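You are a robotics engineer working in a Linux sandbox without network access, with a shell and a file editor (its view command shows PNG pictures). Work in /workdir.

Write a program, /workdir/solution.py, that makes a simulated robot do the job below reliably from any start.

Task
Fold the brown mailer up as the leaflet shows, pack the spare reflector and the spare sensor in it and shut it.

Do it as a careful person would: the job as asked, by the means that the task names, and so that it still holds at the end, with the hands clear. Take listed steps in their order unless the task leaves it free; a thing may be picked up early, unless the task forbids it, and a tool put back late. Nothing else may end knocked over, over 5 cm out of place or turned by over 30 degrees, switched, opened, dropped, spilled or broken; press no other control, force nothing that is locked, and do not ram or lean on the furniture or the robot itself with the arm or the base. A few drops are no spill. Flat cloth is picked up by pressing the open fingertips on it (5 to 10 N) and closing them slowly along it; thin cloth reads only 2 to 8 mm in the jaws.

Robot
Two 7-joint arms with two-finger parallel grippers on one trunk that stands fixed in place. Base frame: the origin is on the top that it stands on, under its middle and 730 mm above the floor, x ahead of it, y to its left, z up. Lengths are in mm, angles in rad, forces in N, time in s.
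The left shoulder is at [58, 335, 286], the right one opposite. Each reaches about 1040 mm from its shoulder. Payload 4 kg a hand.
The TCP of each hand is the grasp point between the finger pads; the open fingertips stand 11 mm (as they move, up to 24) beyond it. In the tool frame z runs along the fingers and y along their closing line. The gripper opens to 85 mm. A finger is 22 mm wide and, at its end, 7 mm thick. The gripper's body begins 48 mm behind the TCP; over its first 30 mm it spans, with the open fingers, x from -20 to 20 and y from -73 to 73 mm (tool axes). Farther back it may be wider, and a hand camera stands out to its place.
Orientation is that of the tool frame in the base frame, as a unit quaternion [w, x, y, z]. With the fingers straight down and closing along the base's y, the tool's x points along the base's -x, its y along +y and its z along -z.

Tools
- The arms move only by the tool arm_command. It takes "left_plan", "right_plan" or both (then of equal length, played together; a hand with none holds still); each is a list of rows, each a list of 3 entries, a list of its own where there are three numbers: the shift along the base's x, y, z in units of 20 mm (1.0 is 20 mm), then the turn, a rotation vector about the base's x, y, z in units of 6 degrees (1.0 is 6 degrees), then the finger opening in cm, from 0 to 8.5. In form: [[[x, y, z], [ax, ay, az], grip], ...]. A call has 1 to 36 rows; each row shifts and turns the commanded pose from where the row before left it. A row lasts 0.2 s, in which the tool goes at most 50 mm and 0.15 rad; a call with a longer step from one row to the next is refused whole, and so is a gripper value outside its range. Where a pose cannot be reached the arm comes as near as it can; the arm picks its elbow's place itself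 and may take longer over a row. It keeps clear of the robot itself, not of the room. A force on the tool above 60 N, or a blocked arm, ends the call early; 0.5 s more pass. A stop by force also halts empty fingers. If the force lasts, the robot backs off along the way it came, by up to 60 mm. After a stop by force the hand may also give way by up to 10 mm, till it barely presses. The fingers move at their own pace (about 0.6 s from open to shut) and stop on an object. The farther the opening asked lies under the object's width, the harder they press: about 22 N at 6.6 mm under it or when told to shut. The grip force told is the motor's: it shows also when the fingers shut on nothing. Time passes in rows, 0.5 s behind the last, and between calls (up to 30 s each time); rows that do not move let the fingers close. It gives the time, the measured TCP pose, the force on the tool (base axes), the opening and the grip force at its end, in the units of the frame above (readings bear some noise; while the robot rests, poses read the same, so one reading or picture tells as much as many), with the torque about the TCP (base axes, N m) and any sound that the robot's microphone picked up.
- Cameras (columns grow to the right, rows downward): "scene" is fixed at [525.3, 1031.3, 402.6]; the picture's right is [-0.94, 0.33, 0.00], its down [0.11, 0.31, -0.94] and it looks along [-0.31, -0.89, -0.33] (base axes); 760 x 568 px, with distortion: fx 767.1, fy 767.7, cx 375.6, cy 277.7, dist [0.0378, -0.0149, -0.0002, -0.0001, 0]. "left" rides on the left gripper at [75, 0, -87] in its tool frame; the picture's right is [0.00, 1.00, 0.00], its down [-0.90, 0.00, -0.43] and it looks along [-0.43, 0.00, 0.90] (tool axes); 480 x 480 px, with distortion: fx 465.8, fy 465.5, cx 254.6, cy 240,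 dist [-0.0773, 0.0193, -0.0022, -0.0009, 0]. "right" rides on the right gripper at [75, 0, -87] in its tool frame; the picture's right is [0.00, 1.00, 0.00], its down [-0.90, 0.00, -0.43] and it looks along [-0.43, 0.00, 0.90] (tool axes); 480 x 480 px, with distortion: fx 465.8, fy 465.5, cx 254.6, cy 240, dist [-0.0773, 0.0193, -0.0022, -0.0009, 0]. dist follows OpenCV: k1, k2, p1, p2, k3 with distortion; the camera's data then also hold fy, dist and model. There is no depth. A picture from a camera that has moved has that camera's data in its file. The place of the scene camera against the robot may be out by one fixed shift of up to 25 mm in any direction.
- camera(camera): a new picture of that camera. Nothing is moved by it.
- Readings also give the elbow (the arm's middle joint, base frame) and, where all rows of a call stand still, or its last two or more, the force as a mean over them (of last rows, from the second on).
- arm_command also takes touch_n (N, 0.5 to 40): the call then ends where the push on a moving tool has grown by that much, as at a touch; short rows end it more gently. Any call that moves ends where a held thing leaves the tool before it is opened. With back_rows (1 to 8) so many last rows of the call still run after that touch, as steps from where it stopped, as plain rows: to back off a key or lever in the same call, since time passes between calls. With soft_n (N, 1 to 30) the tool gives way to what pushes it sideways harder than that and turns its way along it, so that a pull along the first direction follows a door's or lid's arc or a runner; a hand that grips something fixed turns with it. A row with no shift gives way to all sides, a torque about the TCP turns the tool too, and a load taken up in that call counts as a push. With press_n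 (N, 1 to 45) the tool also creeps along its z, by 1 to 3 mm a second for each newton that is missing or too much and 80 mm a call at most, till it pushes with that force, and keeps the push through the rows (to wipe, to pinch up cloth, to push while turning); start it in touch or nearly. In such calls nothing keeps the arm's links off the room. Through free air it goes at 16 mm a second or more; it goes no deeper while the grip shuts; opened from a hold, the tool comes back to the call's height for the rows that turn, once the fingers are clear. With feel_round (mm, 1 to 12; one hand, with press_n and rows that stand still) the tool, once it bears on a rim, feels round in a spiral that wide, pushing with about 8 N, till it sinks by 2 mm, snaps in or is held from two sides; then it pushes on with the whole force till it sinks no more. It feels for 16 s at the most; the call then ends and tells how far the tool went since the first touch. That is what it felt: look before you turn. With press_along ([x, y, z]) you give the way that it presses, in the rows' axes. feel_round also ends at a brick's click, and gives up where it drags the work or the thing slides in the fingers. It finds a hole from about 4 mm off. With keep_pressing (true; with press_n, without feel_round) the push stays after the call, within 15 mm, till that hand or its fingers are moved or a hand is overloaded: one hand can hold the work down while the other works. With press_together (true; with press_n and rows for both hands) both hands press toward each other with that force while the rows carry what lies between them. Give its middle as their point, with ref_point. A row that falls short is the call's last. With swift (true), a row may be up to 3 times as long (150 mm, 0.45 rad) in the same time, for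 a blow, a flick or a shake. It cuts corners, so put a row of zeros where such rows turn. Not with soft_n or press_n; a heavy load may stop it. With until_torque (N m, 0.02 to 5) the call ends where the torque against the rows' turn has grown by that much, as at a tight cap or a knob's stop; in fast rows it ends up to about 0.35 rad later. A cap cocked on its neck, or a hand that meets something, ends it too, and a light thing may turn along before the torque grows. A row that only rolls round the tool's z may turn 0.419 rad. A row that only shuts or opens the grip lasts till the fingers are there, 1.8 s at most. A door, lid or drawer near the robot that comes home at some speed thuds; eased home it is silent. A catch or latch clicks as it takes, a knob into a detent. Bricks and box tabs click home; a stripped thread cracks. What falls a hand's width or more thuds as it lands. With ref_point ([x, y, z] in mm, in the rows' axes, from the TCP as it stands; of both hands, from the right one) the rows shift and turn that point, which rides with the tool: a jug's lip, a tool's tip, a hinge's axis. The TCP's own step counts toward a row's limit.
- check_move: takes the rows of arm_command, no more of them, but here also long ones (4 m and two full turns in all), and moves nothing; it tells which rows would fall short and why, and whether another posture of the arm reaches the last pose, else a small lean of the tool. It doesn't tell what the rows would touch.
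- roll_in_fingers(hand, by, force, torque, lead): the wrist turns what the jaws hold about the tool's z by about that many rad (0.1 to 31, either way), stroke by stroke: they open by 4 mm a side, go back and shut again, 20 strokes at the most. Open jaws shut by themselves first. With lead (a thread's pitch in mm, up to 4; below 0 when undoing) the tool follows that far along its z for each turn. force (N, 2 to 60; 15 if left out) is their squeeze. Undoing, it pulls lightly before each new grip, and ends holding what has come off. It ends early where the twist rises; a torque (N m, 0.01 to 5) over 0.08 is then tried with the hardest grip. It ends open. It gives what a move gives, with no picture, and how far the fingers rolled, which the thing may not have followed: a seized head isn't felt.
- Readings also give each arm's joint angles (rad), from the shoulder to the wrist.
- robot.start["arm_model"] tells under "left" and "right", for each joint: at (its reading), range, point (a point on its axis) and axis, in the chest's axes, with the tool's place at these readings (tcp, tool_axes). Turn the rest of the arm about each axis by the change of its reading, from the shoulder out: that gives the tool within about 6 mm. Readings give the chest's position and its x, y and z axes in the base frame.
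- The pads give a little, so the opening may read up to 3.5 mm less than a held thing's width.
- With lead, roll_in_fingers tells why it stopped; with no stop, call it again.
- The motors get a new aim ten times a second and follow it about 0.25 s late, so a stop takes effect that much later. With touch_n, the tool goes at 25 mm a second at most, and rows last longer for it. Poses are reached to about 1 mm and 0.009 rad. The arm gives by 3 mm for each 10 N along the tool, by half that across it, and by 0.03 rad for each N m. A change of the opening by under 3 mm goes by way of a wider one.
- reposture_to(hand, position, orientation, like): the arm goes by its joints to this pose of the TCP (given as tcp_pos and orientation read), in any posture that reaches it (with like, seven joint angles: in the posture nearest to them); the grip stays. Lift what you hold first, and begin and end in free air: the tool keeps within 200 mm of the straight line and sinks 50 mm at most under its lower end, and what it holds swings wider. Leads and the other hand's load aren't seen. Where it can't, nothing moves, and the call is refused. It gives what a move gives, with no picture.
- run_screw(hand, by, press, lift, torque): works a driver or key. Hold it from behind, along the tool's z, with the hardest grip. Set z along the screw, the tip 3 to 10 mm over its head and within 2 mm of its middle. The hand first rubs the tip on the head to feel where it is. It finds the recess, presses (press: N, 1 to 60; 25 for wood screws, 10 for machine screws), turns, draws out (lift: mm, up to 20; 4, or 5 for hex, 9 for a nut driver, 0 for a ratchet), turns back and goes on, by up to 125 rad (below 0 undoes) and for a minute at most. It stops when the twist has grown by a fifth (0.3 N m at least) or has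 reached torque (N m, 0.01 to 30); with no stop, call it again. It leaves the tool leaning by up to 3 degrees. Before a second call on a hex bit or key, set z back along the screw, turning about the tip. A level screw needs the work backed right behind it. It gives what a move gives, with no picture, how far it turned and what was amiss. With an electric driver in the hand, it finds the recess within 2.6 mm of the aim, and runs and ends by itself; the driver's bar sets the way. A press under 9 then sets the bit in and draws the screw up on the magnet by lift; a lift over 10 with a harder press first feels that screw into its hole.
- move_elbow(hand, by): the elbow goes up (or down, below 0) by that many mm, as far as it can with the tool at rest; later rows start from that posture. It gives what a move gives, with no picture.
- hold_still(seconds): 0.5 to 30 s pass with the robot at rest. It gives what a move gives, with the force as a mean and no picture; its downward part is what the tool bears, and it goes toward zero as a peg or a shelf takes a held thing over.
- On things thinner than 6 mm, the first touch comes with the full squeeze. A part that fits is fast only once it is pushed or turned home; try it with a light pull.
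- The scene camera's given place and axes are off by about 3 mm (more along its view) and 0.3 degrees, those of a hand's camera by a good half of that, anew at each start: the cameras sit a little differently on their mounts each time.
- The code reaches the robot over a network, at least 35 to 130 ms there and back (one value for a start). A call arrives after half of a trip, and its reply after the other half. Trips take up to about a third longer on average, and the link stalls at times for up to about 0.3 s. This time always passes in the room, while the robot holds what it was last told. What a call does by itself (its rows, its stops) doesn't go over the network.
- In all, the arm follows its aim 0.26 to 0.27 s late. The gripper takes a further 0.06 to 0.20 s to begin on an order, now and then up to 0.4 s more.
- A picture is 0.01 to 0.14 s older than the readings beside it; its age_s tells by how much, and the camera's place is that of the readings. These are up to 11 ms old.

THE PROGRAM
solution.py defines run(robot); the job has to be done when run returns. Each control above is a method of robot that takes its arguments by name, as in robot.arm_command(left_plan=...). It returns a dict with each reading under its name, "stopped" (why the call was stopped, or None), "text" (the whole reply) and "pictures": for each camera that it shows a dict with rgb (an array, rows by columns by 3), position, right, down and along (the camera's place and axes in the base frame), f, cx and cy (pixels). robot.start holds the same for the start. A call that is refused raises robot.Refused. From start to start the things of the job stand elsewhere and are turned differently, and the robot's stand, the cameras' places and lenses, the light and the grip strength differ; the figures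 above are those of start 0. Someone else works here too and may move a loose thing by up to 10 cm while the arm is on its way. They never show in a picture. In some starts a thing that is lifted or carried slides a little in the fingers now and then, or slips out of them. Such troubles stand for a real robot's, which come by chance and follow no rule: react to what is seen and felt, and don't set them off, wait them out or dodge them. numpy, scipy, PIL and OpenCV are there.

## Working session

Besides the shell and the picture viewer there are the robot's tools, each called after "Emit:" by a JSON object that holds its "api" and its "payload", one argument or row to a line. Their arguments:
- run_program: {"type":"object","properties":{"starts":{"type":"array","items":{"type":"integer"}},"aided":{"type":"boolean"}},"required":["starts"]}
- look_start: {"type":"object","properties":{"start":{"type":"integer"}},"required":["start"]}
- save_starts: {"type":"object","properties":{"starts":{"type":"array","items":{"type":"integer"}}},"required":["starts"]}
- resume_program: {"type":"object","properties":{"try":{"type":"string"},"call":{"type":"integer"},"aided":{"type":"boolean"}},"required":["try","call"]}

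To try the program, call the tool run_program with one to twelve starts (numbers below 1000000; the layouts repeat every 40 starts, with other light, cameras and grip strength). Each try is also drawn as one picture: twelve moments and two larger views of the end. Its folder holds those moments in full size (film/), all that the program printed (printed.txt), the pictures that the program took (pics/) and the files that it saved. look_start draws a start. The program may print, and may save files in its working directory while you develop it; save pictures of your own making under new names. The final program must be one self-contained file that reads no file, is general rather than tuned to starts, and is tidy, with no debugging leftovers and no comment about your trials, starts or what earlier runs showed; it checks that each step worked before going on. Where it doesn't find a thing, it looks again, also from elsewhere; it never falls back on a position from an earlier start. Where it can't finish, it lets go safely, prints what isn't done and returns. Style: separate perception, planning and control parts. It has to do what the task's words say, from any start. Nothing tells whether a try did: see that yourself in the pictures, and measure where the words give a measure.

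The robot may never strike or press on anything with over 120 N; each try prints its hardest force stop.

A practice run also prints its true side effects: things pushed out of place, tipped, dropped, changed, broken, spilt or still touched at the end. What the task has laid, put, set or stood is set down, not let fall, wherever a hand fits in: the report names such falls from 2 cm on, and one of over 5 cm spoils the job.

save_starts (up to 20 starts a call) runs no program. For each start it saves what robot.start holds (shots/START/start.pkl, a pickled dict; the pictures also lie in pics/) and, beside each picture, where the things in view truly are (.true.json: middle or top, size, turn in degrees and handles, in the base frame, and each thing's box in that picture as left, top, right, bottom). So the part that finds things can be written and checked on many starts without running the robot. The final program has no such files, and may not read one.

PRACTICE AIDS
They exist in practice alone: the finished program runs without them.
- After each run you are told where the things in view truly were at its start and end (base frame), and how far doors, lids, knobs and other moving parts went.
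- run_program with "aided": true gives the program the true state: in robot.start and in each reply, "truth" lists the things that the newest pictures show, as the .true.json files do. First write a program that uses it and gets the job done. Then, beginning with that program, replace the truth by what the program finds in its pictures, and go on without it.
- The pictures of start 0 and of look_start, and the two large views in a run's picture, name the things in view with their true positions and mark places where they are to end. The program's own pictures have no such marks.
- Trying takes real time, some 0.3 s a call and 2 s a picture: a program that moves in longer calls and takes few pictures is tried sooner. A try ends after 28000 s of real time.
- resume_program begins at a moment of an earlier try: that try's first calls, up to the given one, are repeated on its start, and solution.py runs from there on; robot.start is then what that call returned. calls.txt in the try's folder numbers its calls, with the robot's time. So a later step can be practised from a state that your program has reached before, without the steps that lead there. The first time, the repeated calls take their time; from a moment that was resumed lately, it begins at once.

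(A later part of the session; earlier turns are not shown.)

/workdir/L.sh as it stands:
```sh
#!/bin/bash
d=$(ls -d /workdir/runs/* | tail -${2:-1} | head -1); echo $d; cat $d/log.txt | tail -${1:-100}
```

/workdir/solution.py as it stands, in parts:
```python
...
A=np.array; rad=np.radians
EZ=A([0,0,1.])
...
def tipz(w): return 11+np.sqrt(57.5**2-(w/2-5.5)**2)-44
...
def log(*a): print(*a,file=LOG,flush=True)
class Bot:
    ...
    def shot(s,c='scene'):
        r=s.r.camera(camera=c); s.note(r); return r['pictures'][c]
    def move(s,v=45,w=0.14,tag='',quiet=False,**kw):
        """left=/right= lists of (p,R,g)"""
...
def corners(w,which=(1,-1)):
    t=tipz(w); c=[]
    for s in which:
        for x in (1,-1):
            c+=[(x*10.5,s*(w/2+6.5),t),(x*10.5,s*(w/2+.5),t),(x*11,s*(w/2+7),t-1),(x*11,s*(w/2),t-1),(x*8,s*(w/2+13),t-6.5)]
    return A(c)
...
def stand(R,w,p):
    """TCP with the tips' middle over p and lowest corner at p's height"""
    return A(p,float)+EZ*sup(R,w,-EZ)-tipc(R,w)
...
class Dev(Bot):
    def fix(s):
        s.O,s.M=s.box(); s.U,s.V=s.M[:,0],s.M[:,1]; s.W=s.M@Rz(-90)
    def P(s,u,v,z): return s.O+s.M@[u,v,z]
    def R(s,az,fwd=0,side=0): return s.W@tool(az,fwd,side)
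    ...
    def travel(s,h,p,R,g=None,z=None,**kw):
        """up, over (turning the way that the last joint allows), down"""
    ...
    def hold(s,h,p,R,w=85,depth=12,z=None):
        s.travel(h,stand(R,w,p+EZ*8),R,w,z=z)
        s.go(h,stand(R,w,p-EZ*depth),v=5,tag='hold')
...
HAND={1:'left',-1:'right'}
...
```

```bash
cd /workdir && cat dev/lib.py dev/s1.py dev/m.py
```

```text
EX=A([1.,0,0]); EY=A([0,1.,0])
def Rz(a): return rv(EZ*rad(a))
def tool(az,fwd=0,side=0):
    """fingers down, camera side toward azimuth az; wrist leaned toward +x by fwd and +y by side"""
    return rv(A([-rad(side),rad(fwd),0]))@frame(-EZ,Rz(az)@EX)
def corners(w,which=(1,-1)):
    t=tipz(w); c=[]
    for s in which:
        for x in (1,-1):
            c+=[(x*10.5,s*(w/2+6.5),t),(x*10.5,s*(w/2+.5),t),(x*11,s*(w/2+7),t-1),(x*11,s*(w/2),t-1),(x*8,s*(w/2+13),t-6.5)]
    return A(c)
def tipc(R,w): return R[:,2]*tipz(w)
def sup(R,w,d): return ((corners(w)@R.T-tipc(R,w))@d).max()
def stand(R,w,p):
    """TCP with the tips' middle over p and lowest corner at p's height"""
    return A(p,float)+EZ*sup(R,w,-EZ)-tipc(R,w)
def push(R,H,e0,n0,a,r,w=0):
    """closed tip on the outer face of a panel hinged at H (flat dir e0, folds toward n0), folded by a"""
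    a=rad(a); e=e0*np.cos(a)+n0*np.sin(a); n=n0*np.cos(a)-e0*np.sin(a)
    return H+e*r-n*(1.5+sup(R,w,n))-tipc(R,w)
class Dev(Bot):
    def fix(s):
        s.O,s.M=s.box(); s.U,s.V=s.M[:,0],s.M[:,1]; s.W=s.M@Rz(-90)
    def P(s,u,v,z): return s.O+s.M@[u,v,z]
    def R(s,az,fwd=0,side=0): return s.W@tool(az,fwd,side)
    def az(s,h,R=None):
        R=s.c[h][1] if R is None else R
        z=R[:,2]; x=rv(lg_to(z,-EZ))@R[:,0]; return np.degrees(np.arctan2(x[1],x[0]))
    def travel(s,h,p,R,g=None,z=None,**kw):
        """up, over (turning the way that the last joint allows), down"""
        p0,R0=s.c[h]; z=max(p0[2],p[2]) if z is None else z
        a0,a1=s.az(h),s.az(h,R); j=s.last[h+'_joint angles'][6]
        base=A([60,330 if h=='left' else -330]); b=lambda p,R:np.degrees(np.arctan2(*((p-309.5*R[:,2])[:2]-base)[::-1]))
        wrap=lambda a:(a+180)%360-180
        r0=wrap(a0-b(p0,R0)); r1=wrap(a1-b(p,R))
        d=r1-r0+b(p,R)-b(p0,R0)
        T0=lg_to(-EZ,R0[:,2]); T1=lg_to(-EZ,R[:,2]); n=int(abs(d)//60)+1
        L=[([p0[0],p0[1],z],R0,None)]
        for k in np.linspace(0,1,n+1)[1:]:
            q=p0+(p-p0)*k; q[2]=z; L.append((q,rv(T0+(T1-T0)*k)@tool(a0+d*k),g))
        L.append((p,R,g)); L+=[(p,R,g)]*3
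        s.move(**{h:L},quiet=True,**kw)
        if not s.last['stopped']: s.c[h]=s.pose(h)
    def hold(s,h,p,R,w=85,depth=12,z=None):
        s.travel(h,stand(R,w,p+EZ*8),R,w,z=z)
        s.go(h,stand(R,w,p-EZ*depth),v=5,tag='hold')
    def up(s,h,dz=60): s.go(h,s.c[h][0]+EZ*dz,quiet=True)
    def lift(s,h,R,H,e0,L,pre=11,z=None):
        """first pass: friction-lift the free edge of a flat panel a little; H hinge point at z=1.5"""
        def F(d,zz): 
            q=H+e0*(d+7); q[2]=zz; return stand(R,0,q)
        s.travel(h,F(L+7,5),R,0,z=z)
        W=[(F(L+7,-1.2),R,0),(F(L+1,-1.2),R,0),(F(L-5,-1.2),R,0),(F(L-pre,-1.2),R,0),(F(L-pre,-1.2),R,0)]
        W+=[(F(L*np.cos(rad(a))-pre,L*np.sin(rad(a))-3),R,0) for a in (15,30,42)]
        s.move(**{h:W},v=20,tag='lift')
        s.move(**{h:[(F(L+3,22),R,0),(F(L+16,14),R,0),(F(L+16,2),R,0)]},v=12,tag='rel')
    def rise(s,h,R,H,e0,L,top=80,R2=None,dbg=False):
        """second pass: from below the lifted edge"""
        R2=R if R2 is None else R2
        def F(a,pre,under,R):
            q=H+e0*(L*np.cos(rad(a))+1.5*np.sin(rad(a))+13-pre); q[2]=max(1,1.5+L*np.sin(rad(a))-under); return (stand(R,0,q),R,0)
        W=[F(10,8,12,R),F(20,8,12,R),F(32,8,14,R),F(45,6,17,R),F(57,3,20,R),F(68,0,20,R),F(80,0,20,R)]
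        if dbg:
            for w in W: s.move(**{h:[w]},v=12,tag='rise')
        else: s.move(**{h:W},v=12,tag='rise')
def edge(R,H,e0,a,L,under=20):
    """closed finger's side against the free edge of a rising panel"""
    q=H+e0*(L*np.cos(rad(a))+1.5*np.sin(rad(a))+13); q[2]=max(2,1.5+L*np.sin(rad(a))-under); return stand(R,0,q)
def lg_to(a,b):
    c=np.cross(a,b); n=np.linalg.norm(c)
    return c*0 if n<1e-9 else c/n*np.arctan2(n,a@b)
HAND={1:'left',-1:'right'}
def holder(b,s,z=150): b.hold(HAND[-s],b.P(-s*85,56,3),b.R(-s*78),z=z)
def carry(b):
    b.shot(); b.fix()
    b.travel('left',A([450,250,250.]),tool(-90))
    b.hold('right',b.P(0,35,3),b.R(180),z=200); b.fix(); h='left'; R=b.R(-90); H=b.P(40,-66.5,1.5)
    b.lift(h,R,H,-b.V,63,z=150); b.rise(h,R,H,-b.V,63,dbg=True)
    b.move(left=[(edge(R,H,-b.V,a,66),R,0) for a in (68,55,40,25)],v=12,tag='rel'); b.fix()
    R=b.R(-90,20)
    def G(a,r,w): return (b.P(40,-66.5-r*np.cos(rad(a)),1.5+r*np.sin(rad(a)))-tipc(R,w),R,w)
    p,_,_=G(48,38,60); b.travel(h,p-R[:,2]*35,R,60,z=100)
    b.move(left=[G(48,38,60),G(58,38,40),G(66,38,20),G(70,38,0)]+[(None,None,0)]*3,v=8,tag='pinch')
    b.up('right',30); b.fix()
    O=A([280,0,0.]); M=Rz(90); p,R0=b.c[h]
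    b.go(h,O+M@b.M.T@(p-b.O),M@b.M.T@R0,v=8,w=0.03,tag='carry'); b.fix()
    b.hold('right',b.P(-15,50,3),b.R(180,-10),z=60); R=b.c[h][1]; b.move(left=[(None,None,60)]*3+[(b.c[h][0]-R[:,2]*35+b.V*-15,R,60)],tag='open'); b.fix()
def overfold(b):
    h='left'; R=b.R(-90); H=b.P(35,-66.5,1.5); R2=b.R(-90,20,5)
    b.travel(h,edge(R,H,-b.V,25,72),R,0,z=110)
    b.move(left=[(edge(R,H,-b.V,a,63),R,0) for a in (40,55,68,80)]+[(push(R,H,-b.V,EZ,a,48),R,0) for a in (95,110)]+[(push(R2,H,-b.V,EZ,a,52),R2,0) for a in (125,140)],v=8,tag='140')
    for a in (160,175,185,192):
        b.go(h,push(R2,H,-b.V,EZ,min(a,175),52)-EZ*max(0,a-175)*.9,v=3,tag=str(a))
    b.move(left=[(push(R2,H,-b.V,EZ,a,52),R2,0) for a in (165,150,135,120,100,85)]+[(stand(R2,0,b.P(35,-100,52)),R2,0)],v=8,tag='rest')
def frontear(b,s):
    b.fix(); h=HAND[s]; R=b.R(0,10); H=b.P(s*104.5,-66.5,32)
    b.travel(h,push(R,H,s*b.U,b.V,-65,45),R,0,z=130)
    b.move(**{h:[(push(R,H,s*b.U,b.V,a,45),R,0) for a in list(range(-40,161,20))+[175]]},v=10,tag='175')
    b.move(**{h:[(push(R,H,s*b.U,b.V,a,45),R,0) for a in (160,140,120,100,80,65)]},v=10,tag='rest')
def backear(b,s):
    b.fix(); h=HAND[s]; R=b.R(0,25); H=b.P(s*104.5,98,1.5)
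    b.lift(h,R,H,s*b.U,62.5,pre=9,z=130); b.rise(h,R,H,s*b.U,62.5)
    b.move(**{h:[(push(R,H,s*b.U,EZ,a,46),R,0) for a in (95,110,125,140,155,166,175)]},v=8,tag='175')
    b.move(**{h:[(push(R,H,s*b.U,EZ,a,46),R,0) for a in (160,140,120,100,85)]+[(stand(R,0,b.P(s*140,98,46)),R,0)]},v=10,tag='rest')
def chain(b,s):
    b.fix(); h=HAND[s]; R=b.R(0,12); H=b.P(s*176,15,1.5)
    b.lift(h,R,H,s*b.U,63,z=130); b.rise(h,R,H,s*b.U,63,dbg=True)
    b.move(**{h:[(edge(R,H,s*b.U,a,66),R,0) for a in (68,55,40,20)]},v=12,tag='rel')
def swap(b,s):
    b.travel(HAND[-s],b.P(-s*230,-120,170),b.R(0),z=170); b.travel(HAND[s],b.P(s*230,-120,170),b.R(0),z=170); b.fix(); holder(b,s)
def run(robot):
    b=Dev(robot); carry(b); overfold(b); swap(b,-1); frontear(b,-1); backear(b,-1); swap(b,1); frontear(b,1); backear(b,1); chain(b,1); b.shot()
```

Emit:
{"api": "run_program", "payload": {
  "starts": [14],
  "aided": true
}}

```text
start 14: the program ran to its end; ended at 157 s after 67 calls; force stops 0; side effects: mailer is still touched; mailer back is still touched; picture: runs/021_start14/film.png
truly, at the start (base frame, mm): brown mailer middle [279.0, 33.0, 2.0], turned 102.0 degrees; spare reflector middle [207.0, 354.0, 9.0], turned 82.0 degrees; brown mailer inside top [275.0, 32.0, 3.0], turned 102.0 degrees; spare sensor middle [159.0, -261.0, 11.0], turned 146.0 degrees; brown mailer left front ear middle [401.0, -79.0, 2.0], turned to -0.0 degrees (shut 90.0, open 0.0); brown mailer right front ear middle [346.0, 185.0, 2.0], turned to -0.0 degrees (shut 90.0, open 0.0); brown mailer left wall top middle [315.0, -138.0, 2.0], turned to 0.0 degrees (shut 90.0, open 0.0); brown mailer left outer wall middle [307.0, -104.0, 2.0], turned to 0.0 degrees (shut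 90.0, open 0.0); brown mailer left inner wall middle [321.0, -172.0, 2.0], turned to 0.0 degrees (shut 90.0, open 0.0); brown mailer front wall middle [375.0, 53.0, 2.0], turned to 0.0 degrees (shut 90.0, open 0.0); brown mailer right outer wall middle [251.0, 170.0, 2.0], turned to 0.0 degrees (shut 90.0, open 0.0); brown mailer right wall top middle [244.0, 204.0, 2.0], turned to 0.0 degrees (shut 90.0, open 0.0); brown mailer right inner wall middle [237.0, 238.0, 2.0], turned to 0.0 degrees (shut 90.0, open 0.0); brown mailer left back ear middle [212.0, -118.0, 2.0], turned to 0.0 degrees (shut 90.0, open 0.0); brown mailer right back ear middle [157.0, 146.0, 2.0], turned to 0.0 degrees (shut 90.0, open 0.0); brown mailer back wall middle [183.0, 13.0, 2.0], turned to -0.0 degrees (shut 90.0, open 0.0)
truly, at the end (base frame, mm): brown mailer middle [278.0, -3.0, 2.0], turned 91.0 degrees; spare reflector middle [207.0, 354.0, 9.0], turned 82.0 degrees; brown mailer inside top [274.0, -3.0, 3.0], turned 91.0 degrees; spare sensor middle [159.0, -261.0, 11.0], turned 146.0 degrees; brown mailer right inner wall middle [274.0, 202.0, 19.0], turned to 30.7 degrees (shut 90.0, open 0.0); brown mailer left back ear middle [183.0, -114.0, 31.0], turned to 80.4 degrees (shut 90.0, open 0.0); brown mailer left outer wall middle [280.0, -143.0, 2.0], turned to 0.0 degrees (shut 90.0, open 0.0); brown mailer right wall top middle [274.0, 172.0, 3.0], turned to 1.3 degrees (shut 90.0, open 0.0); brown mailer back wall middle [179.0, -4.0, 2.0], turned to -0.0 degrees (shut 90.0, open 0.0); brown mailer left front ear middle [322.0, -108.0, 37.0], turned to 87.6 degrees (shut 90.0, open 0.0); brown mailer left wall top middle [281.0, -178.0, 2.0], turned to 0.5 degrees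 (shut 90.0, open 0.0); brown mailer right outer wall middle [275.0, 137.0, 2.0], turned to 0.8 degrees (shut 90.0, open 0.0); brown mailer left inner wall middle [281.0, -212.0, 2.0], turned to -0.0 degrees (shut 90.0, open 0.0); brown mailer left lid wing middle [84.0, -127.0, 2.0], turned to 0.2 degrees (shut 90.0, open 0.0); brown mailer front wall middle [350.0, -1.0, 32.0], turned to 80.0 degrees (shut 90.0, open 0.0); brown mailer right front ear middle [318.0, 105.0, 37.0], turned to 87.0 degrees (shut 90.0, open 0.0)
truly, parts that move: brown mailer left front ear turns from 90 (shut) to 0 (open) degrees: -0 at the start, -78.8 to 171 on the way, 87.6 at the end; brown mailer right front ear turns from 90 (shut) to 0 (open) degrees: -0 at the start, -78.8 to 169.6 on the way, 87 at the end; brown mailer left wall top turns from 90 (shut) to 0 (open) degrees: 0 at the start, 0 to 0.5 on the way, 0.5 at the end; brown mailer left outer wall turns from 90 (shut) to 0 (open) degrees: 0 at the start, 0 to 0.4 on the way, 0 at the end; brown mailer left inner wall turns from 90 (shut) to 0 (open) degrees: 0 at the start, 0 to 0 on the way, -0 at the end; brown mailer front wall turns from 90 (shut) to 0 (open) degrees: 0 at the start, 0 to 162.6 on the way, 80 at the end; brown mailer right outer wall turns from 90 (shut) to 0 (open) degrees: 0 at the start, -0.1 to 1.8 on the way, 0.8 at the end; brown mailer right wall top turns from 90 (shut) to 0 (open) degrees: 0 at the start, 0 to 13 on the way, 1.3 at the end
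```

```bash
cd /workdir && ./L.sh 70; cat runs/021_start14/calls.txt | cut -c1-60 | tail -70 | tr '\n' ';' | cut -c1-2500
```

```text
/workdir/runs/021_start14
hold r p245,26,13 e0,1,11 F-6,-6,33 g86 | box 279,33,2 102 t0  
lift l p383,97,68 e5,2,5 F12,6,8 g0 | box 279,33,2 102 t0 F=45 
rel l p418,104,26 e-2,-0,-0 F0,-0,0 g0 | box 279,33,2 102 t0 F=19 
rise l p406,102,28 e4,2,2 F10,2,4 g0 | box 279,33,2 102 t0 F=20 
rise l p402,101,37 e3,1,2 F7,2,1 g0 | box 279,33,2 102 t0 F=30 
rise l p396,100,46 e2,2,1 F6,2,1 g0 | box 279,33,2 102 t0 F=40 
rise l p389,98,54 e1,1,1 F6,2,1 g0 | box 279,33,2 102 t0 F=50 
rise l p381,97,60 e1,1,1 F6,3,1 g0 | box 279,33,2 102 t0 F=59 
rise l p373,95,64 e0,1,0 F4,4,-1 g0 | box 279,33,2 102 t0 F=67 
rise l p360,92,68 e-0,1,1 F4,2,0 g0 | box 279,33,2 102 t0 F=80 
rel l p406,101,34 e-1,-0,1 F-0,1,0 g0 | box 279,33,2 102 t0 F=38 
pinch l p358,91,60 e1,1,0 F0,0,0 g3 | box 279,33,2 102 t0 F=69 
carry l p369,41,60 e1,1,0 F-0,-0,2 g3 | box 280,0,2 90 t0 F=69 
hold r p228,-15,15 e0,-0,11 F-1,-5,26 g86 | box 280,0,2 91 t0 F=69 
open l p396,41,93 e1,1,0 F0,-0,0 g61 | box 280,0,2 91 t0 F=38 
140 l p320,37,62 e3,-1,1 F9,3,2 g0 | box 280,0,3 91 t1 F=137 B=1 lfe=-3 rfe=-3 
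160 l p313,37,51 e7,-0,7 F13,4,13 g0 | box 279,0,2 91 t0 F=149 lfe=-32 rfe=-32 
175 l p308,37,41 e5,-1,9 F11,5,20 g0 | box 279,0,2 91 t0 F=161 lfe=-77 rfe=-77 
185 l p308,37,40 e5,-1,16 F9,7,34 g0 | box 279,0,2 91 t0 F=162 lfe=-79 rfe=-79 
192 l p308,36,40 e5,-1,22 F9,10,54 g0 | box 279,0,2 91 t0 F=163 lfe=-79 rfe=-79 
rest l p384,37,78 e-4,-2,0 F0,-1,1 g0 | box 279,0,2 91 t0 F=92 lfe=-42 rfe=-42 
hold l p221,86,13 e-0,1,11 F0,5,34 g85 | box 279,1,2 91 t0 F=92 lfe=-42 rfe=-42 
175 r p332,-61,56 e-2,-2,0 F-1,0,0 g0 | box 279,0,2 91 t0 F=83 lfe=171 rfe=-42 
rest r p317,-138,56 e-2,-1,0 F0,-0,0 g0 | box 279,0,2 91 t0 F=83 lfe=88 
lift r p193,-155,68 e-0,-4,3 F0,-10,8 g0 | box 278,0,2 90 t0 lfe=88 lbe=43 
rel r p196,-194,28 e2,-2,-0 F-1,-0,0 g0 | box 278,0,2 90 t0 lfe=88 lbe=17 
rise r p195,-133,70 e1,-1,0 F1,-2,-0 g0 | box 278,0,2 90 t0 lfe=88 lbe=78 
175 r p193,-62,35 e1,-2,1 F1,-2,3 g0 | box 278,0,2 90 t0 lfe=88 lbe=172 
rest r p194,-144,73 e1,-3,1 F-1,-1,-1 g0 | box 278,0,2 90 t0 lfe=88 lbe=89 
hold r p223,-85,13 e1,-0,11 F-3,-3,33 g86 | box 278,-1,2 91 t0 F=83 lfe=88 rfe=-42 lbe=80 
175 l p331,60,56 e1,-1,-0 F-0,0,0 g0 | box 278,-1,2 91 t0 F=80 lfe=88 rfe=170 lbe=80 
rest l p314,138,55 e1,0,-1 F0,1,-0 g0 | box 278,-1,2 91 t0 F=80 lfe=88 rfe=87 lbe=80 
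lift l p186,150,68 e-1,4,3 F-1,12,8 g0 | box 277,-2,2 91 t0 lfe=88 rfe=87 lbe=80 rbe=44 
rel l p187,188,29 e0,1,1 F0,-0,-0 g0 | box 277,-2,2 91 t0 lfe=88 lbe=80 rbe=18 
rise l p188,128,70 e0,0,0 F-0,0,-0 g0 | box 277,-2,2 91 t0 lfe=88 rfe=87 lbe=80 rbe=79 
175 l p190,58,35 e0,1,1 F-0,2,5 g0 | box 277,-2,2 91 t0 lfe=88 rfe=87 lbe=80 rbe=172 
rest l p188,138,73 e-0,1,0 F0,-0,-0 g0 | box 277,-2,2 91 t0 lfe=88 rfe=87 lbe=80 rbe=89 
lift l p263,222,68 e-0,6,3 F1,15,10 g0 | box 278,-3,2 91 t0 lfe=88 rfe=87 lbe=80 rbe=89 rT=10 rI=32 
rel l p262,259,29 e-0,-1,1 F1,0,0 g0 | box 278,-3,2 91 t0 F=80 lfe=88 lbe=80 rT=1 rI=12 
rise l p263,247,28 e0,6,2 F2,14,3 g0 | box 278,-3,2 91 t0 F=80 lfe=88 rfe=87 lbe=80 rT=1 rI=13 
rise l p263,244,38 e-0,5,1 F3,15,5 g0 | box 278,-3,2 91 t0 F=80 lfe=88 rfe=87 lbe=80 rT=3 rI=20 
rise l p263,238,49 e0,5,2 F2,14,7 g0 | box 278,-3,2 91 t0 F=80 lfe=88 rfe=87 lbe=80 rT=7 rI=28 
rise l p263,230,57 e-0,3,2 F0,6,4 g0 | box 278,-3,2 91 t0 F=80 lfe=88 rfe=87 lbe=80 rT=12 rI=36 
rise l p262,221,61 e-1,2,1 F-0,4,1 g0 | box 278,-3,2 91 t0 lfe=88 rfe=87 lbe=80 rbe=89 rT=12 rI=45 
rise l p263,214,67 e-1,2,1 F-1,2,2 g0 | box 278,-3,2 91 t0 lfe=88 rfe=87 lbe=80 rbe=89 rO=2 rT=13 rI=51 
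rise l p264,199,70 e-0,0,1 F-0,2,1 g0 | box 278,-3,2 91 t0 lfe=88 rfe=87 lbe=80 rbe=89 rO=2 rT=12 rI=66 
rel l p261,250,31 e-1,1,1 F0,0,-0 g0 | box 278,-3,2 91 t0 F=80 lfe=88 rfe=87 lbe=80 rO=1 rT=1 rI=31 
1 0.1 s camera;2 4.2 s arm_command;3 7.8 s arm_command;4 9.4 s arm_command;5 12.6 s arm_command;6 14.8 s arm_command;7 16.6 s arm_command;8 17.6 s arm_command;9 18.4 s arm_command;10 19.3 s arm_command;11 20.1 s arm_command;12 20.9 s arm_command;13 21.7 s arm_command;14 22.7 s arm_command;15 24.9 s arm_command;16 27.4 s arm_command;17 30.4 s arm_command;18 31.2 s arm_command;19 34.0 s arm_command;20 36.0 s arm_command;21 37.4 s arm_command;22 39.7 s arm_command;23 42.1 s arm_command;24 46.7 s arm_command;25 48.7 s arm_command;26 50.1 s arm_command;27 51.3 s arm_command;28 52.5 s arm_command;29 57.5 s arm_command;30 61.9 s arm_command;31 68.9 s arm_command;32 73.0 s arm_command;33 74.6 s arm_command;34 77.0 s arm_command;35 82.6 s arm_command;36 85.6 s arm_command;37 88.5 s arm_command;38 90.7 s arm_command;39 92.7 s arm_command;40 95.2 s arm_command;41 98.6 s arm_command;42 101.6 s arm_command;43 104.8 s arm_command;44 109.0 s arm_command;45 113.2 s arm_command;46 114.8 s arm_command;47 117.2 s arm_command;48 122.8 s arm_command;49 125.8 s arm_command;50 128.7 s arm_command;51 130.9 s arm_command;52 132.9 s arm_command;53 135.3 s arm_command;54 138.7 s arm_command;55 141.7 s arm_command;56 144.8 s arm_command;57 147.0 s arm_command;58 148.8 s arm_command;59 149.8 s arm_command;60 150.6 s arm_command;61 151.4 s arm_command;62 152.2 s arm_command;63 153.1 s arm_command;64 153.9 s arm_command;65 154.9 s arm_command;66 157.2 s arm_command;67 157.3 s camera;
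```

View /workdir/runs/021_start14/film.png

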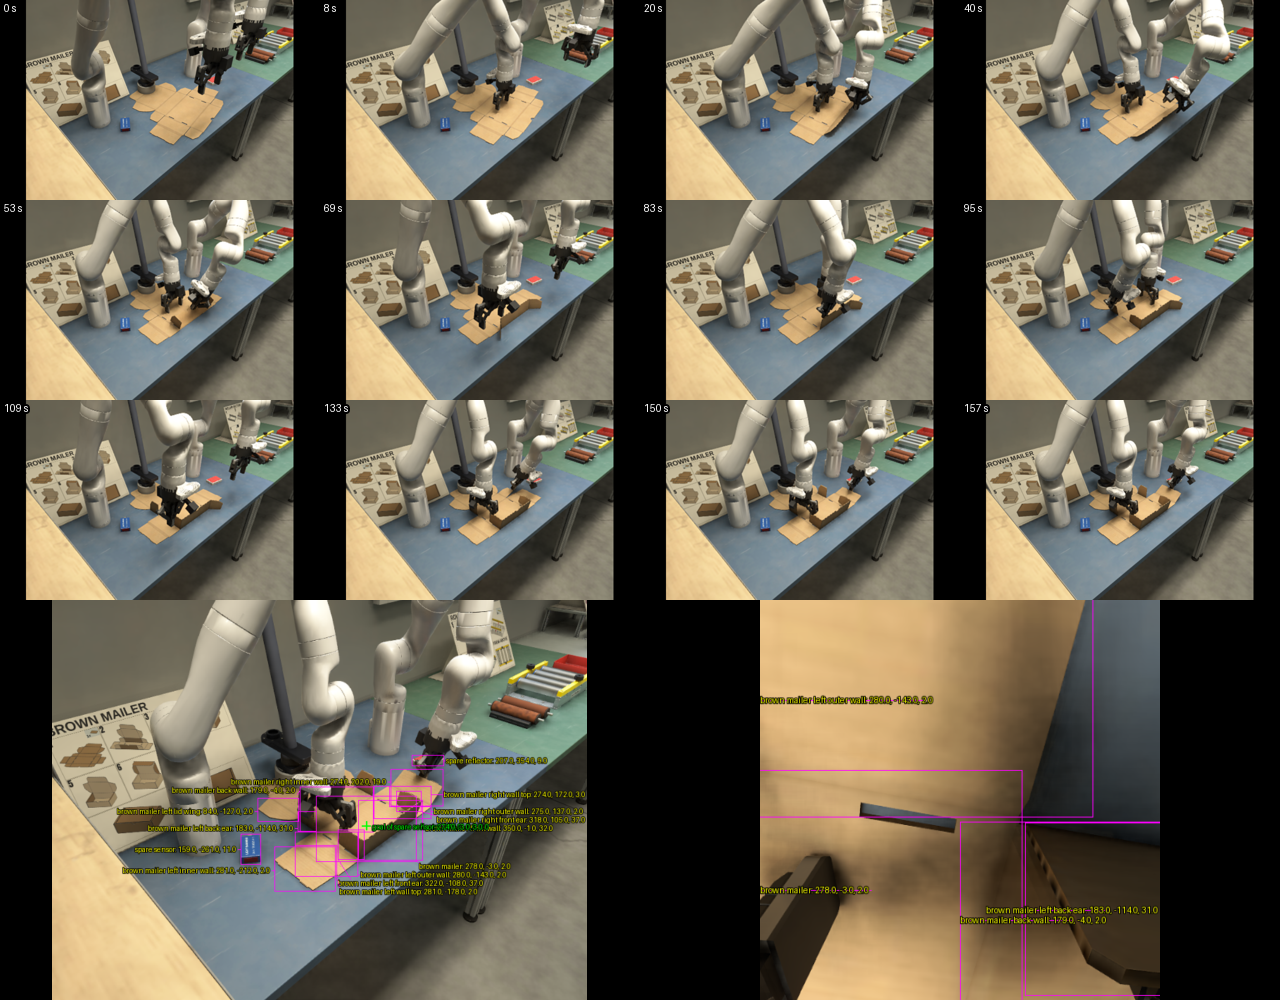

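```bash
cd /workdir && cat dev/model.py | head -90 && cat mk.sh L.sh && cat dev/fake.py | head -60
```

```text
import numpy as np, cv2, pickle
from base import *
def mir(pts): return [(-a,b) for a,b in pts][::-1]
# panels in the flat blank frame: name:(parent,pivot,axis,outline)
PAN={'base':(None,None,None,[(-108,-66.5),(108,-66.5),(108,66.5),(-108,66.5)]),
 'F':('base',(0,-66.5),(-1,0),[(-105.5,-129.5),(105.5,-129.5),(105.5,-66.5),(-105.5,-66.5)]),
 'B':('base',(0,66.5),(1,0),[(-105.5,66.5),(105.5,66.5),(105.5,129.5),(-105.5,129.5)]),
 'Lid':('B',(0,129.5),(1,0),[(-97.5,129.5),(97.5,129.5),(97.5,259.5),(-97.5,259.5)]),
 'T':('Lid',(0,259.5),(1,0),[(-92.5,259.5),(92.5,259.5),(92.5,298),(87,310),(75,315.5),(-75,315.5),(-87,310),(-92.5,298)])}
for s,n in ((1,'r'),(-1,'l')):
    m=lambda p:[(s*a,b) for a,b in p][::s]
    ear=[(104.5,69.5),(163,69.5),(167,73.5),(167,111.5),(142,125),(104.5,127.5)]
    PAN[n+'be']=('B',(s*104.5,0),(0,-s),m(ear))
    PAN[n+'fe']=('F',(s*104.5,0),(0,-s),m([(a,-b) for a,b in ear][::-1]))
    PAN[n+'O']=('base',(s*108,0),(0,-s),m([(108,-66.5),(114,-68),(171,-68),(171,68),(114,68),(108,66.5)]))
    PAN[n+'T']=(n+'O',(s*171,0),(0,-s),m([(171,-64),(178,-64),(178,64),(171,64)]))
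    PAN[n+'I']=(n+'T',(s*178,0),(0,-s),m([(178,-64),(239,-61),(239,61),(178,64)]))
    PAN[n+'W']=('Lid',(s*96.5,0),(0,-s),m([(96.5,131),(104,132.5),(116,138.5),(126,148.5),(138,165.5),(151,186),(151,233),(96.5,252.5)]))
def panels(ang):
    T={}
    for n,(par,pv,ax,o) in PAN.items():
        if par is None: T[n]=(np.eye(3),np.zeros(3)); continue
        Rp,tp=T[par]; R=rv(A([*ax,0])*rad(ang.get(n,0))); c=A([*pv,1.5])
        T[n]=(Rp@R,tp+Rp@(c-R@c))
    return T
def boxpts(lo,hi,st):
    g=[np.linspace(a,b,max(2,int((b-a)/st)+1)) for a,b in zip(lo,hi)]
    P=np.stack(np.meshgrid(*g,indexing='ij'),-1).reshape(-1,3)
    return P[((P==lo)|(P==hi)).any(1)]
_hc={}
def hand(w):
    w=round(w)
    if w in _hc: return _hc[w]
    t=tipz(w); parts={'pad':[],'fing':[],'link':[]}
    for s in(1,-1):
        S=A([1,s,1])
        parts['pad'].append(boxpts(A([-11,w/2,t-37.5]),A([11,w/2+7,t]),2.5)*S)
        parts['fing'].append(boxpts(A([-8,w/2+7,t-42]),A([8,w/2+13,t-6.5]),2.5)*S)
        a=w/85
        for (y0,z0,y1,z1,r,hx) in ((w/2+7,t-44,13,-81,6,19.5),(w/2+25,t-50,56+12*np.sqrt(a),-64-21*a,6,13),(w/2+7,t-44,w/2+25,t-50,5,8),(56+12*np.sqrt(a),-64-21*a,30,-87,7,10)):
            for k in np.linspace(0,1,14):
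                h=hx if (hx<15 or k>0.3) else 13.5
                for an in np.arange(0,6.28,0.8):
                    for x in np.linspace(-h,h,7): parts['link'].append(A([[x,s*(y0+k*(y1-y0)+r*np.cos(an)),z0+k*(z1-z0)+r*np.sin(an)]]))
    parts={k:np.vstack(v) for k,v in parts.items()}
    an=np.arange(0,6.28,0.2)
    cyl=lambda r,z0,z1:np.vstack([np.stack([r*np.cos(an),r*np.sin(an),z+0*an],-1) for z in np.arange(z0,z1,-6.)])
    parts['body']=np.vstack([boxpts(A([-15,-22,-100.]),A([15,22,-48.]),5),boxpts(A([-20,-42,-100.]),A([20,42,-75.]),5),cyl(38,-100,-240),cyl(46,-240,-350),boxpts(A([-56,-16,-118.]),A([-30,16,-82.]),5)])
    parts['cam']=np.vstack([boxpts(A([66,-15,-114.]),A([98,15,-81.]),5),boxpts(A([38,-5,-124.]),A([70,5,-106.]),5),boxpts(A([37,-50,-168.]),A([80,50,-137.]),6)])
    _hc[w]=parts; return parts
def polydist(o,Q):
    o=A(o,float); d=np.full(len(Q),1e9); ins=np.ones(len(Q),bool)
    for a,b in zip(o,np.roll(o,-1,0)):
        e=b-a; t=np.clip((Q-a)@e/(e@e),0,1); d=np.minimum(d,np.linalg.norm(Q-a-t[:,None]*e,axis=1))
        ins&=(e[0]*(Q[:,1]-a[1])-e[1]*(Q[:,0]-a[0]))>=0
    return np.where(ins,0,d)
def clear(p,R,w,ang,lim=6,skip=()):
    """p,R in box frame -> list of near (part,panel,dist)"""
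    out=[]; T=panels(ang)
    for k,H in hand(w).items():
        W=H@R.T+p
        if W[:,2].min()<lim and (k,'table') not in skip: out.append((k,'table',round(W[:,2].min(),1)))
        for n,(Rp,tp) in T.items():
            if (k,n) in skip: continue
            L=(W-tp)@Rp; m=abs(L[:,2]-1.5)<lim+1.5
            if not m.any(): continue
            L=L[m]; d=np.hypot(polydist(PAN[n][3],L[:,:2]),L[:,2]-1.5).min()-1.5
            if d<lim: out.append((k,n,round(d,1)))
    return [(a,b,float(c)) for a,b,c in out]
from scipy.spatial import cKDTree
def handhand(a,b):
    f=lambda p,R,w:np.vstack(list(hand(w).values()))[::3]@R.T+p
    return cKDTree(f(*a)).query(f(*b))[0].min()
AM=pickle.load(open('/workdir/shots/0/start.pkl','rb'))['arm_model']
CH=A([0,0,285.9])
def fk(h,q):
    m=AM[h]; R=np.eye(3); t=np.zeros(3); ax=[]; pt=[]
    for a,c,d in zip(A(m['axis']),A(m['point']),A(q)-m['at']):
        ax.append(R@a); pt.append(R@c+t+CH); Q=rv(unit(a)*d); t=t+R@(c-Q@c); R=R@Q
    return R@m['tcp']+t+CH,R@A(m['tool_axes']),A(ax),A(pt)
def ik(h,p,R,q,it=40):
    q=A(q,float); lo,hi=A(AM[h]['range']).T
    for i in range(it):
        p0,R0,ax,pt=fk(h,q); e=np.r_[(p-p0)/300,lg(R@R0.T)]
        if np.linalg.norm(e)<1e-4: break
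        J=np.vstack([np.cross(ax,p0-pt).T/300,ax.T]); W=np.ones(7)
        for k in range(2):
            dq=W*((J*W).T@np.linalg.solve((J*W)@(J*W).T+1e-4*np.eye(6),e*min(1,0.3/np.linalg.norm(e))))
            W[((q+dq>hi)&(dq>0))|((q+dq<lo)&(dq<0))]=1e-3
        q=np.clip(q+dq,lo,hi)
#!/bin/bash
# mk.sh files... : build solution.py from dev parts
cd /workdir; cat dev/base.py dev/lib.py "$@" > solution.py
#!/bin/bash
d=$(ls -d /workdir/runs/* | tail -${2:-1} | head -1); echo $d; cat $d/log.txt | tail -${1:-100}
"""dry run: python dev/fake.py prog.py [start]  -> reach, joint limits, hand-hand distance"""
import sys,pickle,json; sys.path.insert(0,'/workdir/dev')
from model import *
import model
class Fake:
    class Refused(Exception): pass
    def __init__(s,n,box):
        s.start=pickle.load(open(f'/workdir/shots/{n}/start.pkl','rb')); s.st=dict(s.start); s.n=0
        s.q={h:A(s.start[h+'_joint angles']) for h in('left','right')}
        s.p={h:(A(s.start[h+'_tcp_pos']),q2R(s.start[h+'_orientation']),85) for h in s.q}
        s.truth=[dict(name='brown mailer',centre=[box[0],box[1],2],yaw=box[2],tilt=0)]; s.start['truth']=s.truth
    def camera(s,camera): s.n+=1; return dict(truth=s.truth,pictures={camera:None},stopped=None,text='')
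    def hold_still(s,**k): return s.st
    def arm_command(s,**k):
        s.n+=1; P={h:k[h+'_plan'] for h in s.q if h+'_plan' in k}; bad={}; hh=1e9
        for i in range(len(next(iter(P.values())))):
            for h,rows in P.items():
                d,t,g=rows[i]; p,R,_=s.p[h]; p=p+A(d)*20; R=rv(rad(A(t)*6))@R; s.p[h]=(p,R,g*10)
                s.q[h],e=ik(h,p,R,s.q[h]); w=wrist(h,p,R)
                if e>1: bad[h+' ik']=max(bad.get(h+' ik',0),round(e))
                if w<252: bad[h+' wrist']=min(bad.get(h+' wrist',999),round(w))
                if abs(s.q[h][6])>2.85: bad[h+' j7']=round(s.q[h][6],2)
                if abs(s.q[h][5])>1.95: bad[h+' j6']=round(s.q[h][5],2)
            if np.linalg.norm(s.p['left'][0]-s.p['right'][0])<300 and i%2==0: hh=min(hh,handhand(s.p['left'],s.p['right']))
        if hh<35: bad['hh']=round(hh)
        if bad: print('   !!',s.n,bad,{h:s.p[h][0] for h in P})
        for h,(p,R,g) in s.p.items(): s.st.update({h+'_tcp_pos':list(p),h+'_orientation':R2q(R),h+'_opening':g,h+'_joint angles':list(s.q[h]),h+'_contact_force':[0,0,0]})
        s.st.update(stopped=None,text='',truth=s.truth); return dict(s.st)
if __name__=='__main__':
    G={}; exec(open(sys.argv[1]).read(),G); pr=print
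    G['print']=lambda *a,**k:None
    f=Fake(int(sys.argv[2]) if len(sys.argv)>2 else 14,(280,0,90)); G['run'](f); print('calls',f.n)
```

```bash
cd /workdir
cat > dev/s2.py <<'E'
def ang(b,n): return b.T['brown mailer '+n]['now']
SN={1:'right',-1:'left'}
def sidehold(b,s,z=150): b.hold(HAND[s],b.P(s*140,-15,3),b.R(s*78),w=60,z=z)
def raiseback(b,s,dbg=True):
    b.fix(); h=HAND[s]; R=b.R(0,20); du=28*np.cos(rad(ang(b,SN[s]+' back ear')))
    def F(t,d=0):
        a=59+d+max(0,10*np.tan(rad(20-t))); t=rad(t)
        q=b.P(s*(104.5+du),66.5+a*np.cos(t)-28*np.sin(t),1.5+a*np.sin(t)+28*np.cos(t))
        return (q-R@A([11,0,tipz(0)]),R,0)
    b.travel(h,F(0,10)[0],R,0,z=130)
    W=[F(t,-1) for t in (0,10,20,30,40,50,60,70,80,90)]+[F(90,-5)]
    if dbg:
        for w in W: b.move(**{h:[w]},v=6,tag='back')
    else: b.move(**{h:W},v=6,tag='back')
def one(b,R,w,s,q,n):
    """TCP with the finger nearer the box's middle touching the plane (q,n) from n's side"""
    k=-s*np.sign(R[:,1]@b.U); C=corners(w,(k,))@R.T; m=R@A([0,k*(w/2+3.5),tipz(w)])
    return q+n*((C-m)@-n).max()-m
def roll(b,s,v=5,dbg=True):
    b.fix(); h=HAND[s]; R=b.R(0,12); U=s*b.U; w=55
    d=lambda a:U*np.cos(rad(a))+EZ*np.sin(rad(a))
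    def E(o,i,gap=0):
        q=b.P(s*108,v,1.5)+70*d(o)+62*d(o+i)+U*(13+gap); q[2]=max(4,q[2]-20)
        return (stand(R,w,q+U*w/2),R,w)
    def F(o,f,r,w,du=0):
        q=b.P(s*108,v,1.5)+63*d(o)+7*d(o+min(f,90))+r*d(o+f); n=d(o+f-90)
        return (one(b,R,w,s,q+n*1.5+U*du,n),R,w)
    b.travel(h,E(0,25,8)[0],R,w,z=130)
    W=[E(0,35),E(0,48),E(10,50),E(20,50),E(32,50),F(45,48,42,w),F(60,46,42,w),F(75,46,40,w),F(90,46,38,w),F(90,62,36,w),F(90,78,35,w),F(90,92,35,w),F(90,106,35,w),F(90,120,35,w),F(90,135,36,38),F(90,150,38,30),F(90,165,42,22),F(90,172,48,17)]
    if dbg:
        for x in W: b.move(**{h:[x]},v=8,tag='roll')
    else: b.move(**{h:W},v=8,tag='roll')
    b.move(**{h:[(stand(R,8,b.P(s*104.5,v,15)),R,0)]+[(None,None,0)]*4},tag='pinch'); log(b.last['text'][-300:])
    b.move(**{h:[(None,None,40)]*4+[(b.c[h][0]+EZ*70,R,40)]},tag='out')
E
cat > dev/m.py <<'E'
def run(robot):
    b=Dev(robot); b.shot(); b.fix(); b.c['right'][0][2]-=11; b.g['left']=0
    b.travel('right',b.P(-230,-60,170),b.R(0),z=170)
    sidehold(b,1); raiseback(b,-1); b.shot(); roll(b,1); b.shot()
E
cat >> dev/fake.py <<'E'
E
sed -i "s/s.truth=\[dict(name='brown mailer',centre=\[box\[0\],box\[1\],2\],yaw=box\[2\],tilt=0)\]/s.truth=[dict(name='brown mailer',centre=[box[0],box[1],2],yaw=box[2],tilt=0)]+[dict(name='brown mailer '+k,now=90) for k in SH]/" dev/fake.py
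./mk.sh dev/s1.py dev/s2.py dev/m.py && python dev/fake.py solution.py
```

```text
calls 40
```

Emit:
{"api": "resume_program", "payload": {
  "try": "021_start14",
  "call": 66,
  "aided": true
}}

```text
start 14: the program ran to its end; ended at 210 s after 40 calls; force stops 0; side effects: none; picture: runs/022_start14/film.png
truly, at the start (base frame, mm): brown mailer middle [279.0, 33.0, 2.0], turned 102.0 degrees; spare reflector middle [207.0, 354.0, 9.0], turned 82.0 degrees; brown mailer inside top [275.0, 32.0, 3.0], turned 102.0 degrees; spare sensor middle [159.0, -261.0, 11.0], turned 146.0 degrees; brown mailer left front ear middle [401.0, -79.0, 2.0], turned to -0.0 degrees (shut 90.0, open 0.0); brown mailer right front ear middle [346.0, 185.0, 2.0], turned to -0.0 degrees (shut 90.0, open 0.0); brown mailer left wall top middle [315.0, -138.0, 2.0], turned to 0.0 degrees (shut 90.0, open 0.0); brown mailer left outer wall middle [307.0, -104.0, 2.0], turned to 0.0 degrees (shut 90.0, open 0.0); brown mailer left inner wall middle [321.0, -172.0, 2.0], turned to 0.0 degrees (shut 90.0, open 0.0); brown mailer front wall middle [375.0, 53.0, 2.0], turned to 0.0 degrees (shut 90.0, open 0.0); brown mailer right outer wall middle [251.0, 170.0, 2.0], turned to 0.0 degrees (shut 90.0, open 0.0); brown mailer right wall top middle [244.0, 204.0, 2.0], turned to 0.0 degrees (shut 90.0, open 0.0); brown mailer right inner wall middle [237.0, 238.0, 2.0], turned to 0.0 degrees (shut 90.0, open 0.0); brown mailer left back ear middle [212.0, -118.0, 2.0], turned to 0.0 degrees (shut 90.0, open 0.0); brown mailer right back ear middle [157.0, 146.0, 2.0], turned to 0.0 degrees (shut 90.0, open 0.0); brown mailer back wall middle [183.0, 13.0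, 2.0], turned to -0.0 degrees (shut 90.0, open 0.0)
truly, at the end (base frame, mm): brown mailer middle [294.0, 73.0, 2.0], turned 93.0 degrees; spare reflector middle [207.0, 354.0, 9.0], turned 82.0 degrees; brown mailer inside top [290.0, 72.0, 3.0], turned 93.0 degrees; spare sensor middle [159.0, -261.0, 11.0], turned 146.0 degrees; brown mailer left back ear middle [203.0, -42.0, 31.0], turned to 80.4 degrees (shut 90.0, open 0.0); brown mailer left wall top middle [303.0, -102.0, 2.0], turned to 0.0 degrees (shut 90.0, open 0.0); brown mailer left inner wall middle [305.0, -136.0, 2.0], turned to -0.0 degrees (shut 90.0, open 0.0); brown mailer left outer wall middle [302.0, -67.0, 2.0], turned to 0.3 degrees (shut 90.0, open 0.0); brown mailer front wall middle [366.0, 76.0, 32.0], turned to 80.0 degrees (shut 90.0, open 0.0); brown mailer right front ear middle [331.0, 181.0, 37.0], turned to 87.0 degrees (shut 90.0, open 0.0); brown mailer left front ear middle [342.0, -31.0, 37.0], turned to 87.3 degrees (shut 90.0, open 0.0); brown mailer right back ear middle [192.0, 173.0, 32.0], turned to 89.0 degrees (shut 90.0, open 0.0); brown mailer back wall middle [196.0, 67.0, 2.0], turned to -0.0 degrees (shut 90.0, open 0.0); brown mailer right outer wall middle [287.0, 212.0, 2.0], turned to 0.1 degrees (shut 90.0, open 0.0); brown mailer left lid wing middle [105.0, -58.0, 2.0], turned to 0.3 degrees (shut 90.0, open 0.0); brown mailer right wall top middle [285.0, 247.0, 2.0], turned to -1.4 degrees (shut 90.0, open 0.0)
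truly, parts that move: brown mailer left front ear turns from 90 (shut) to 0 (open) degrees: -0 at the start, -78.8 to 171.3 on the way, 87.3 at the end; brown mailer right front ear turns from 90 (shut) to 0 (open) degrees: -0 at the start, -78.8 to 170.2 on the way, 87 at the end; brown mailer left wall top turns from 90 (shut) to 0 (open) degrees: 0 at the start, 0 to 0 on the way, 0 at the end; brown mailer left outer wall turns from 90 (shut) to 0 (open) degrees: 0 at the start, 0 to 0.4 on the way, 0.3 at the end; brown mailer left inner wall turns from 90 (shut) to 0 (open) degrees: 0 at the start, 0 to 0 on the way, -0 at the end; brown mailer front wall turns from 90 (shut) to 0 (open) degrees: 0 at the start, 0 to 162.6 on the way, 80 at the end; brown mailer right outer wall turns from 90 (shut) to 0 (open) degrees: 0 at the start, -1.1 to 1.1 on the way, 0.1 at the end; brown mailer right wall top turns from 90 (shut) to 0 (open) degrees: 0 at the start, -4.5 to 13.3 on the way, -1.4 at the end
```

```bash
cd /workdir && ./L.sh 14 | cut -c1-220
```

```text
/workdir/runs/022_start14
roll l p278,94,71 e0,-1,-0 F-1,1,-1 g55 | box 294,73,2 93 t0 F=80 lfe=87 rfe=87 lbe=80 rbe=89 rT=-1 
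roll l p279,89,65 e0,0,-0 F0,-0,-0 g38 | box 294,73,2 93 t0 F=80 lfe=87 rfe=87 lbe=80 rbe=89 rT=-1 
roll l p277,91,58 e-1,0,1 F1,0,1 g30 | box 294,73,2 93 t0 F=80 lfe=87 rfe=87 lbe=80 rbe=89 rT=-1 
roll l p279,95,49 e0,0,0 F1,0,-1 g22 | box 294,73,2 93 t0 F=80 lfe=87 rfe=87 lbe=80 rbe=89 rT=-1 
roll l p279,95,41 e0,-1,-0 F-0,-0,0 g17 | box 294,73,2 93 t0 F=80 lfe=87 rfe=87 lbe=80 rbe=89 rT=-1 
pinch l p279,98,41 e0,-1,0 F1,-1,-0 g0 | box 294,73,2 93 t0 F=80 lfe=87 rfe=87 lbe=80 rbe=89 rT=-1 
 0.0
right_finger_force: 23.2
right_joint angles: [0.815, 0.527, 0.211, 2.133, -0.407, 0.831, -0.271]
right_elbow: [211.1, -178.6, 647.4]
left joints allow a turn about the tool's z of: [5.061, -3.491]
chest position: [-0.1, 0.1, 285.9]
chest axes: [[1.0, 0.0, 0.0], [0.0, 1.0, 0.0], [0.0, 0.0, 1.0]]
out l p278,97,111 e-0,-2,0 F0,-0,-0 g40 | box 294,73,2 93 t0 F=80 lfe=87 rfe=87 lbe=80 rbe=89 rT=-1 
```

```bash
cd /workdir && head -8 runs/022_start14/log.txt | cut -c1-260
```

```text
hold l p290,138,20 e1,1,10 F-1,3,24 g62 | box 277,-3,2 91 t0 F=80 lfe=87 rfe=87 rbe=89 rT=1 rI=31 
back r p149,-115,56 e0,1,-0 F-0,-1,-0 g0 | box 277,-3,2 91 t0 F=80 rfe=87 lbe=77 rbe=89 rT=1 rI=31 
back r p156,-115,66 e-0,1,-0 F-4,-1,-1 g0 | box 279,-4,2 92 t0 F=80 B=4 rfe=87 lbe=80 rbe=89 rT=1 rI=31 
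back r p166,-113,75 e0,3,1 F0,0,0 g0 | box 282,-4,2 93 t0 F=80 B=1 rfe=87 lbe=83 rbe=89 rT=1 rI=31 
back r p174,-114,81 e-0,1,0 F0,-0,0 g0 | box 282,-4,2 93 t0 F=80 B=1 rfe=87 lbe=81 rbe=89 rT=1 rI=31 
back r p185,-114,88 e1,1,1 F0,1,-1 g0 | box 282,-4,2 93 t0 F=80 lfe=87 rfe=87 lbe=80 rbe=89 rT=1 rI=31 
back r p195,-114,91 e0,2,0 F-0,-0,-0 g0 | box 282,-4,2 92 t0 F=80 lfe=87 rfe=87 lbe=80 rbe=89 rT=1 rI=31 
back r p205,-113,92 e-0,2,-0 F1,1,-1 g0 | box 282,-4,2 92 t0 F=80 lfe=87 rfe=87 lbe=80 rbe=89 rT=1 rI=31 
```

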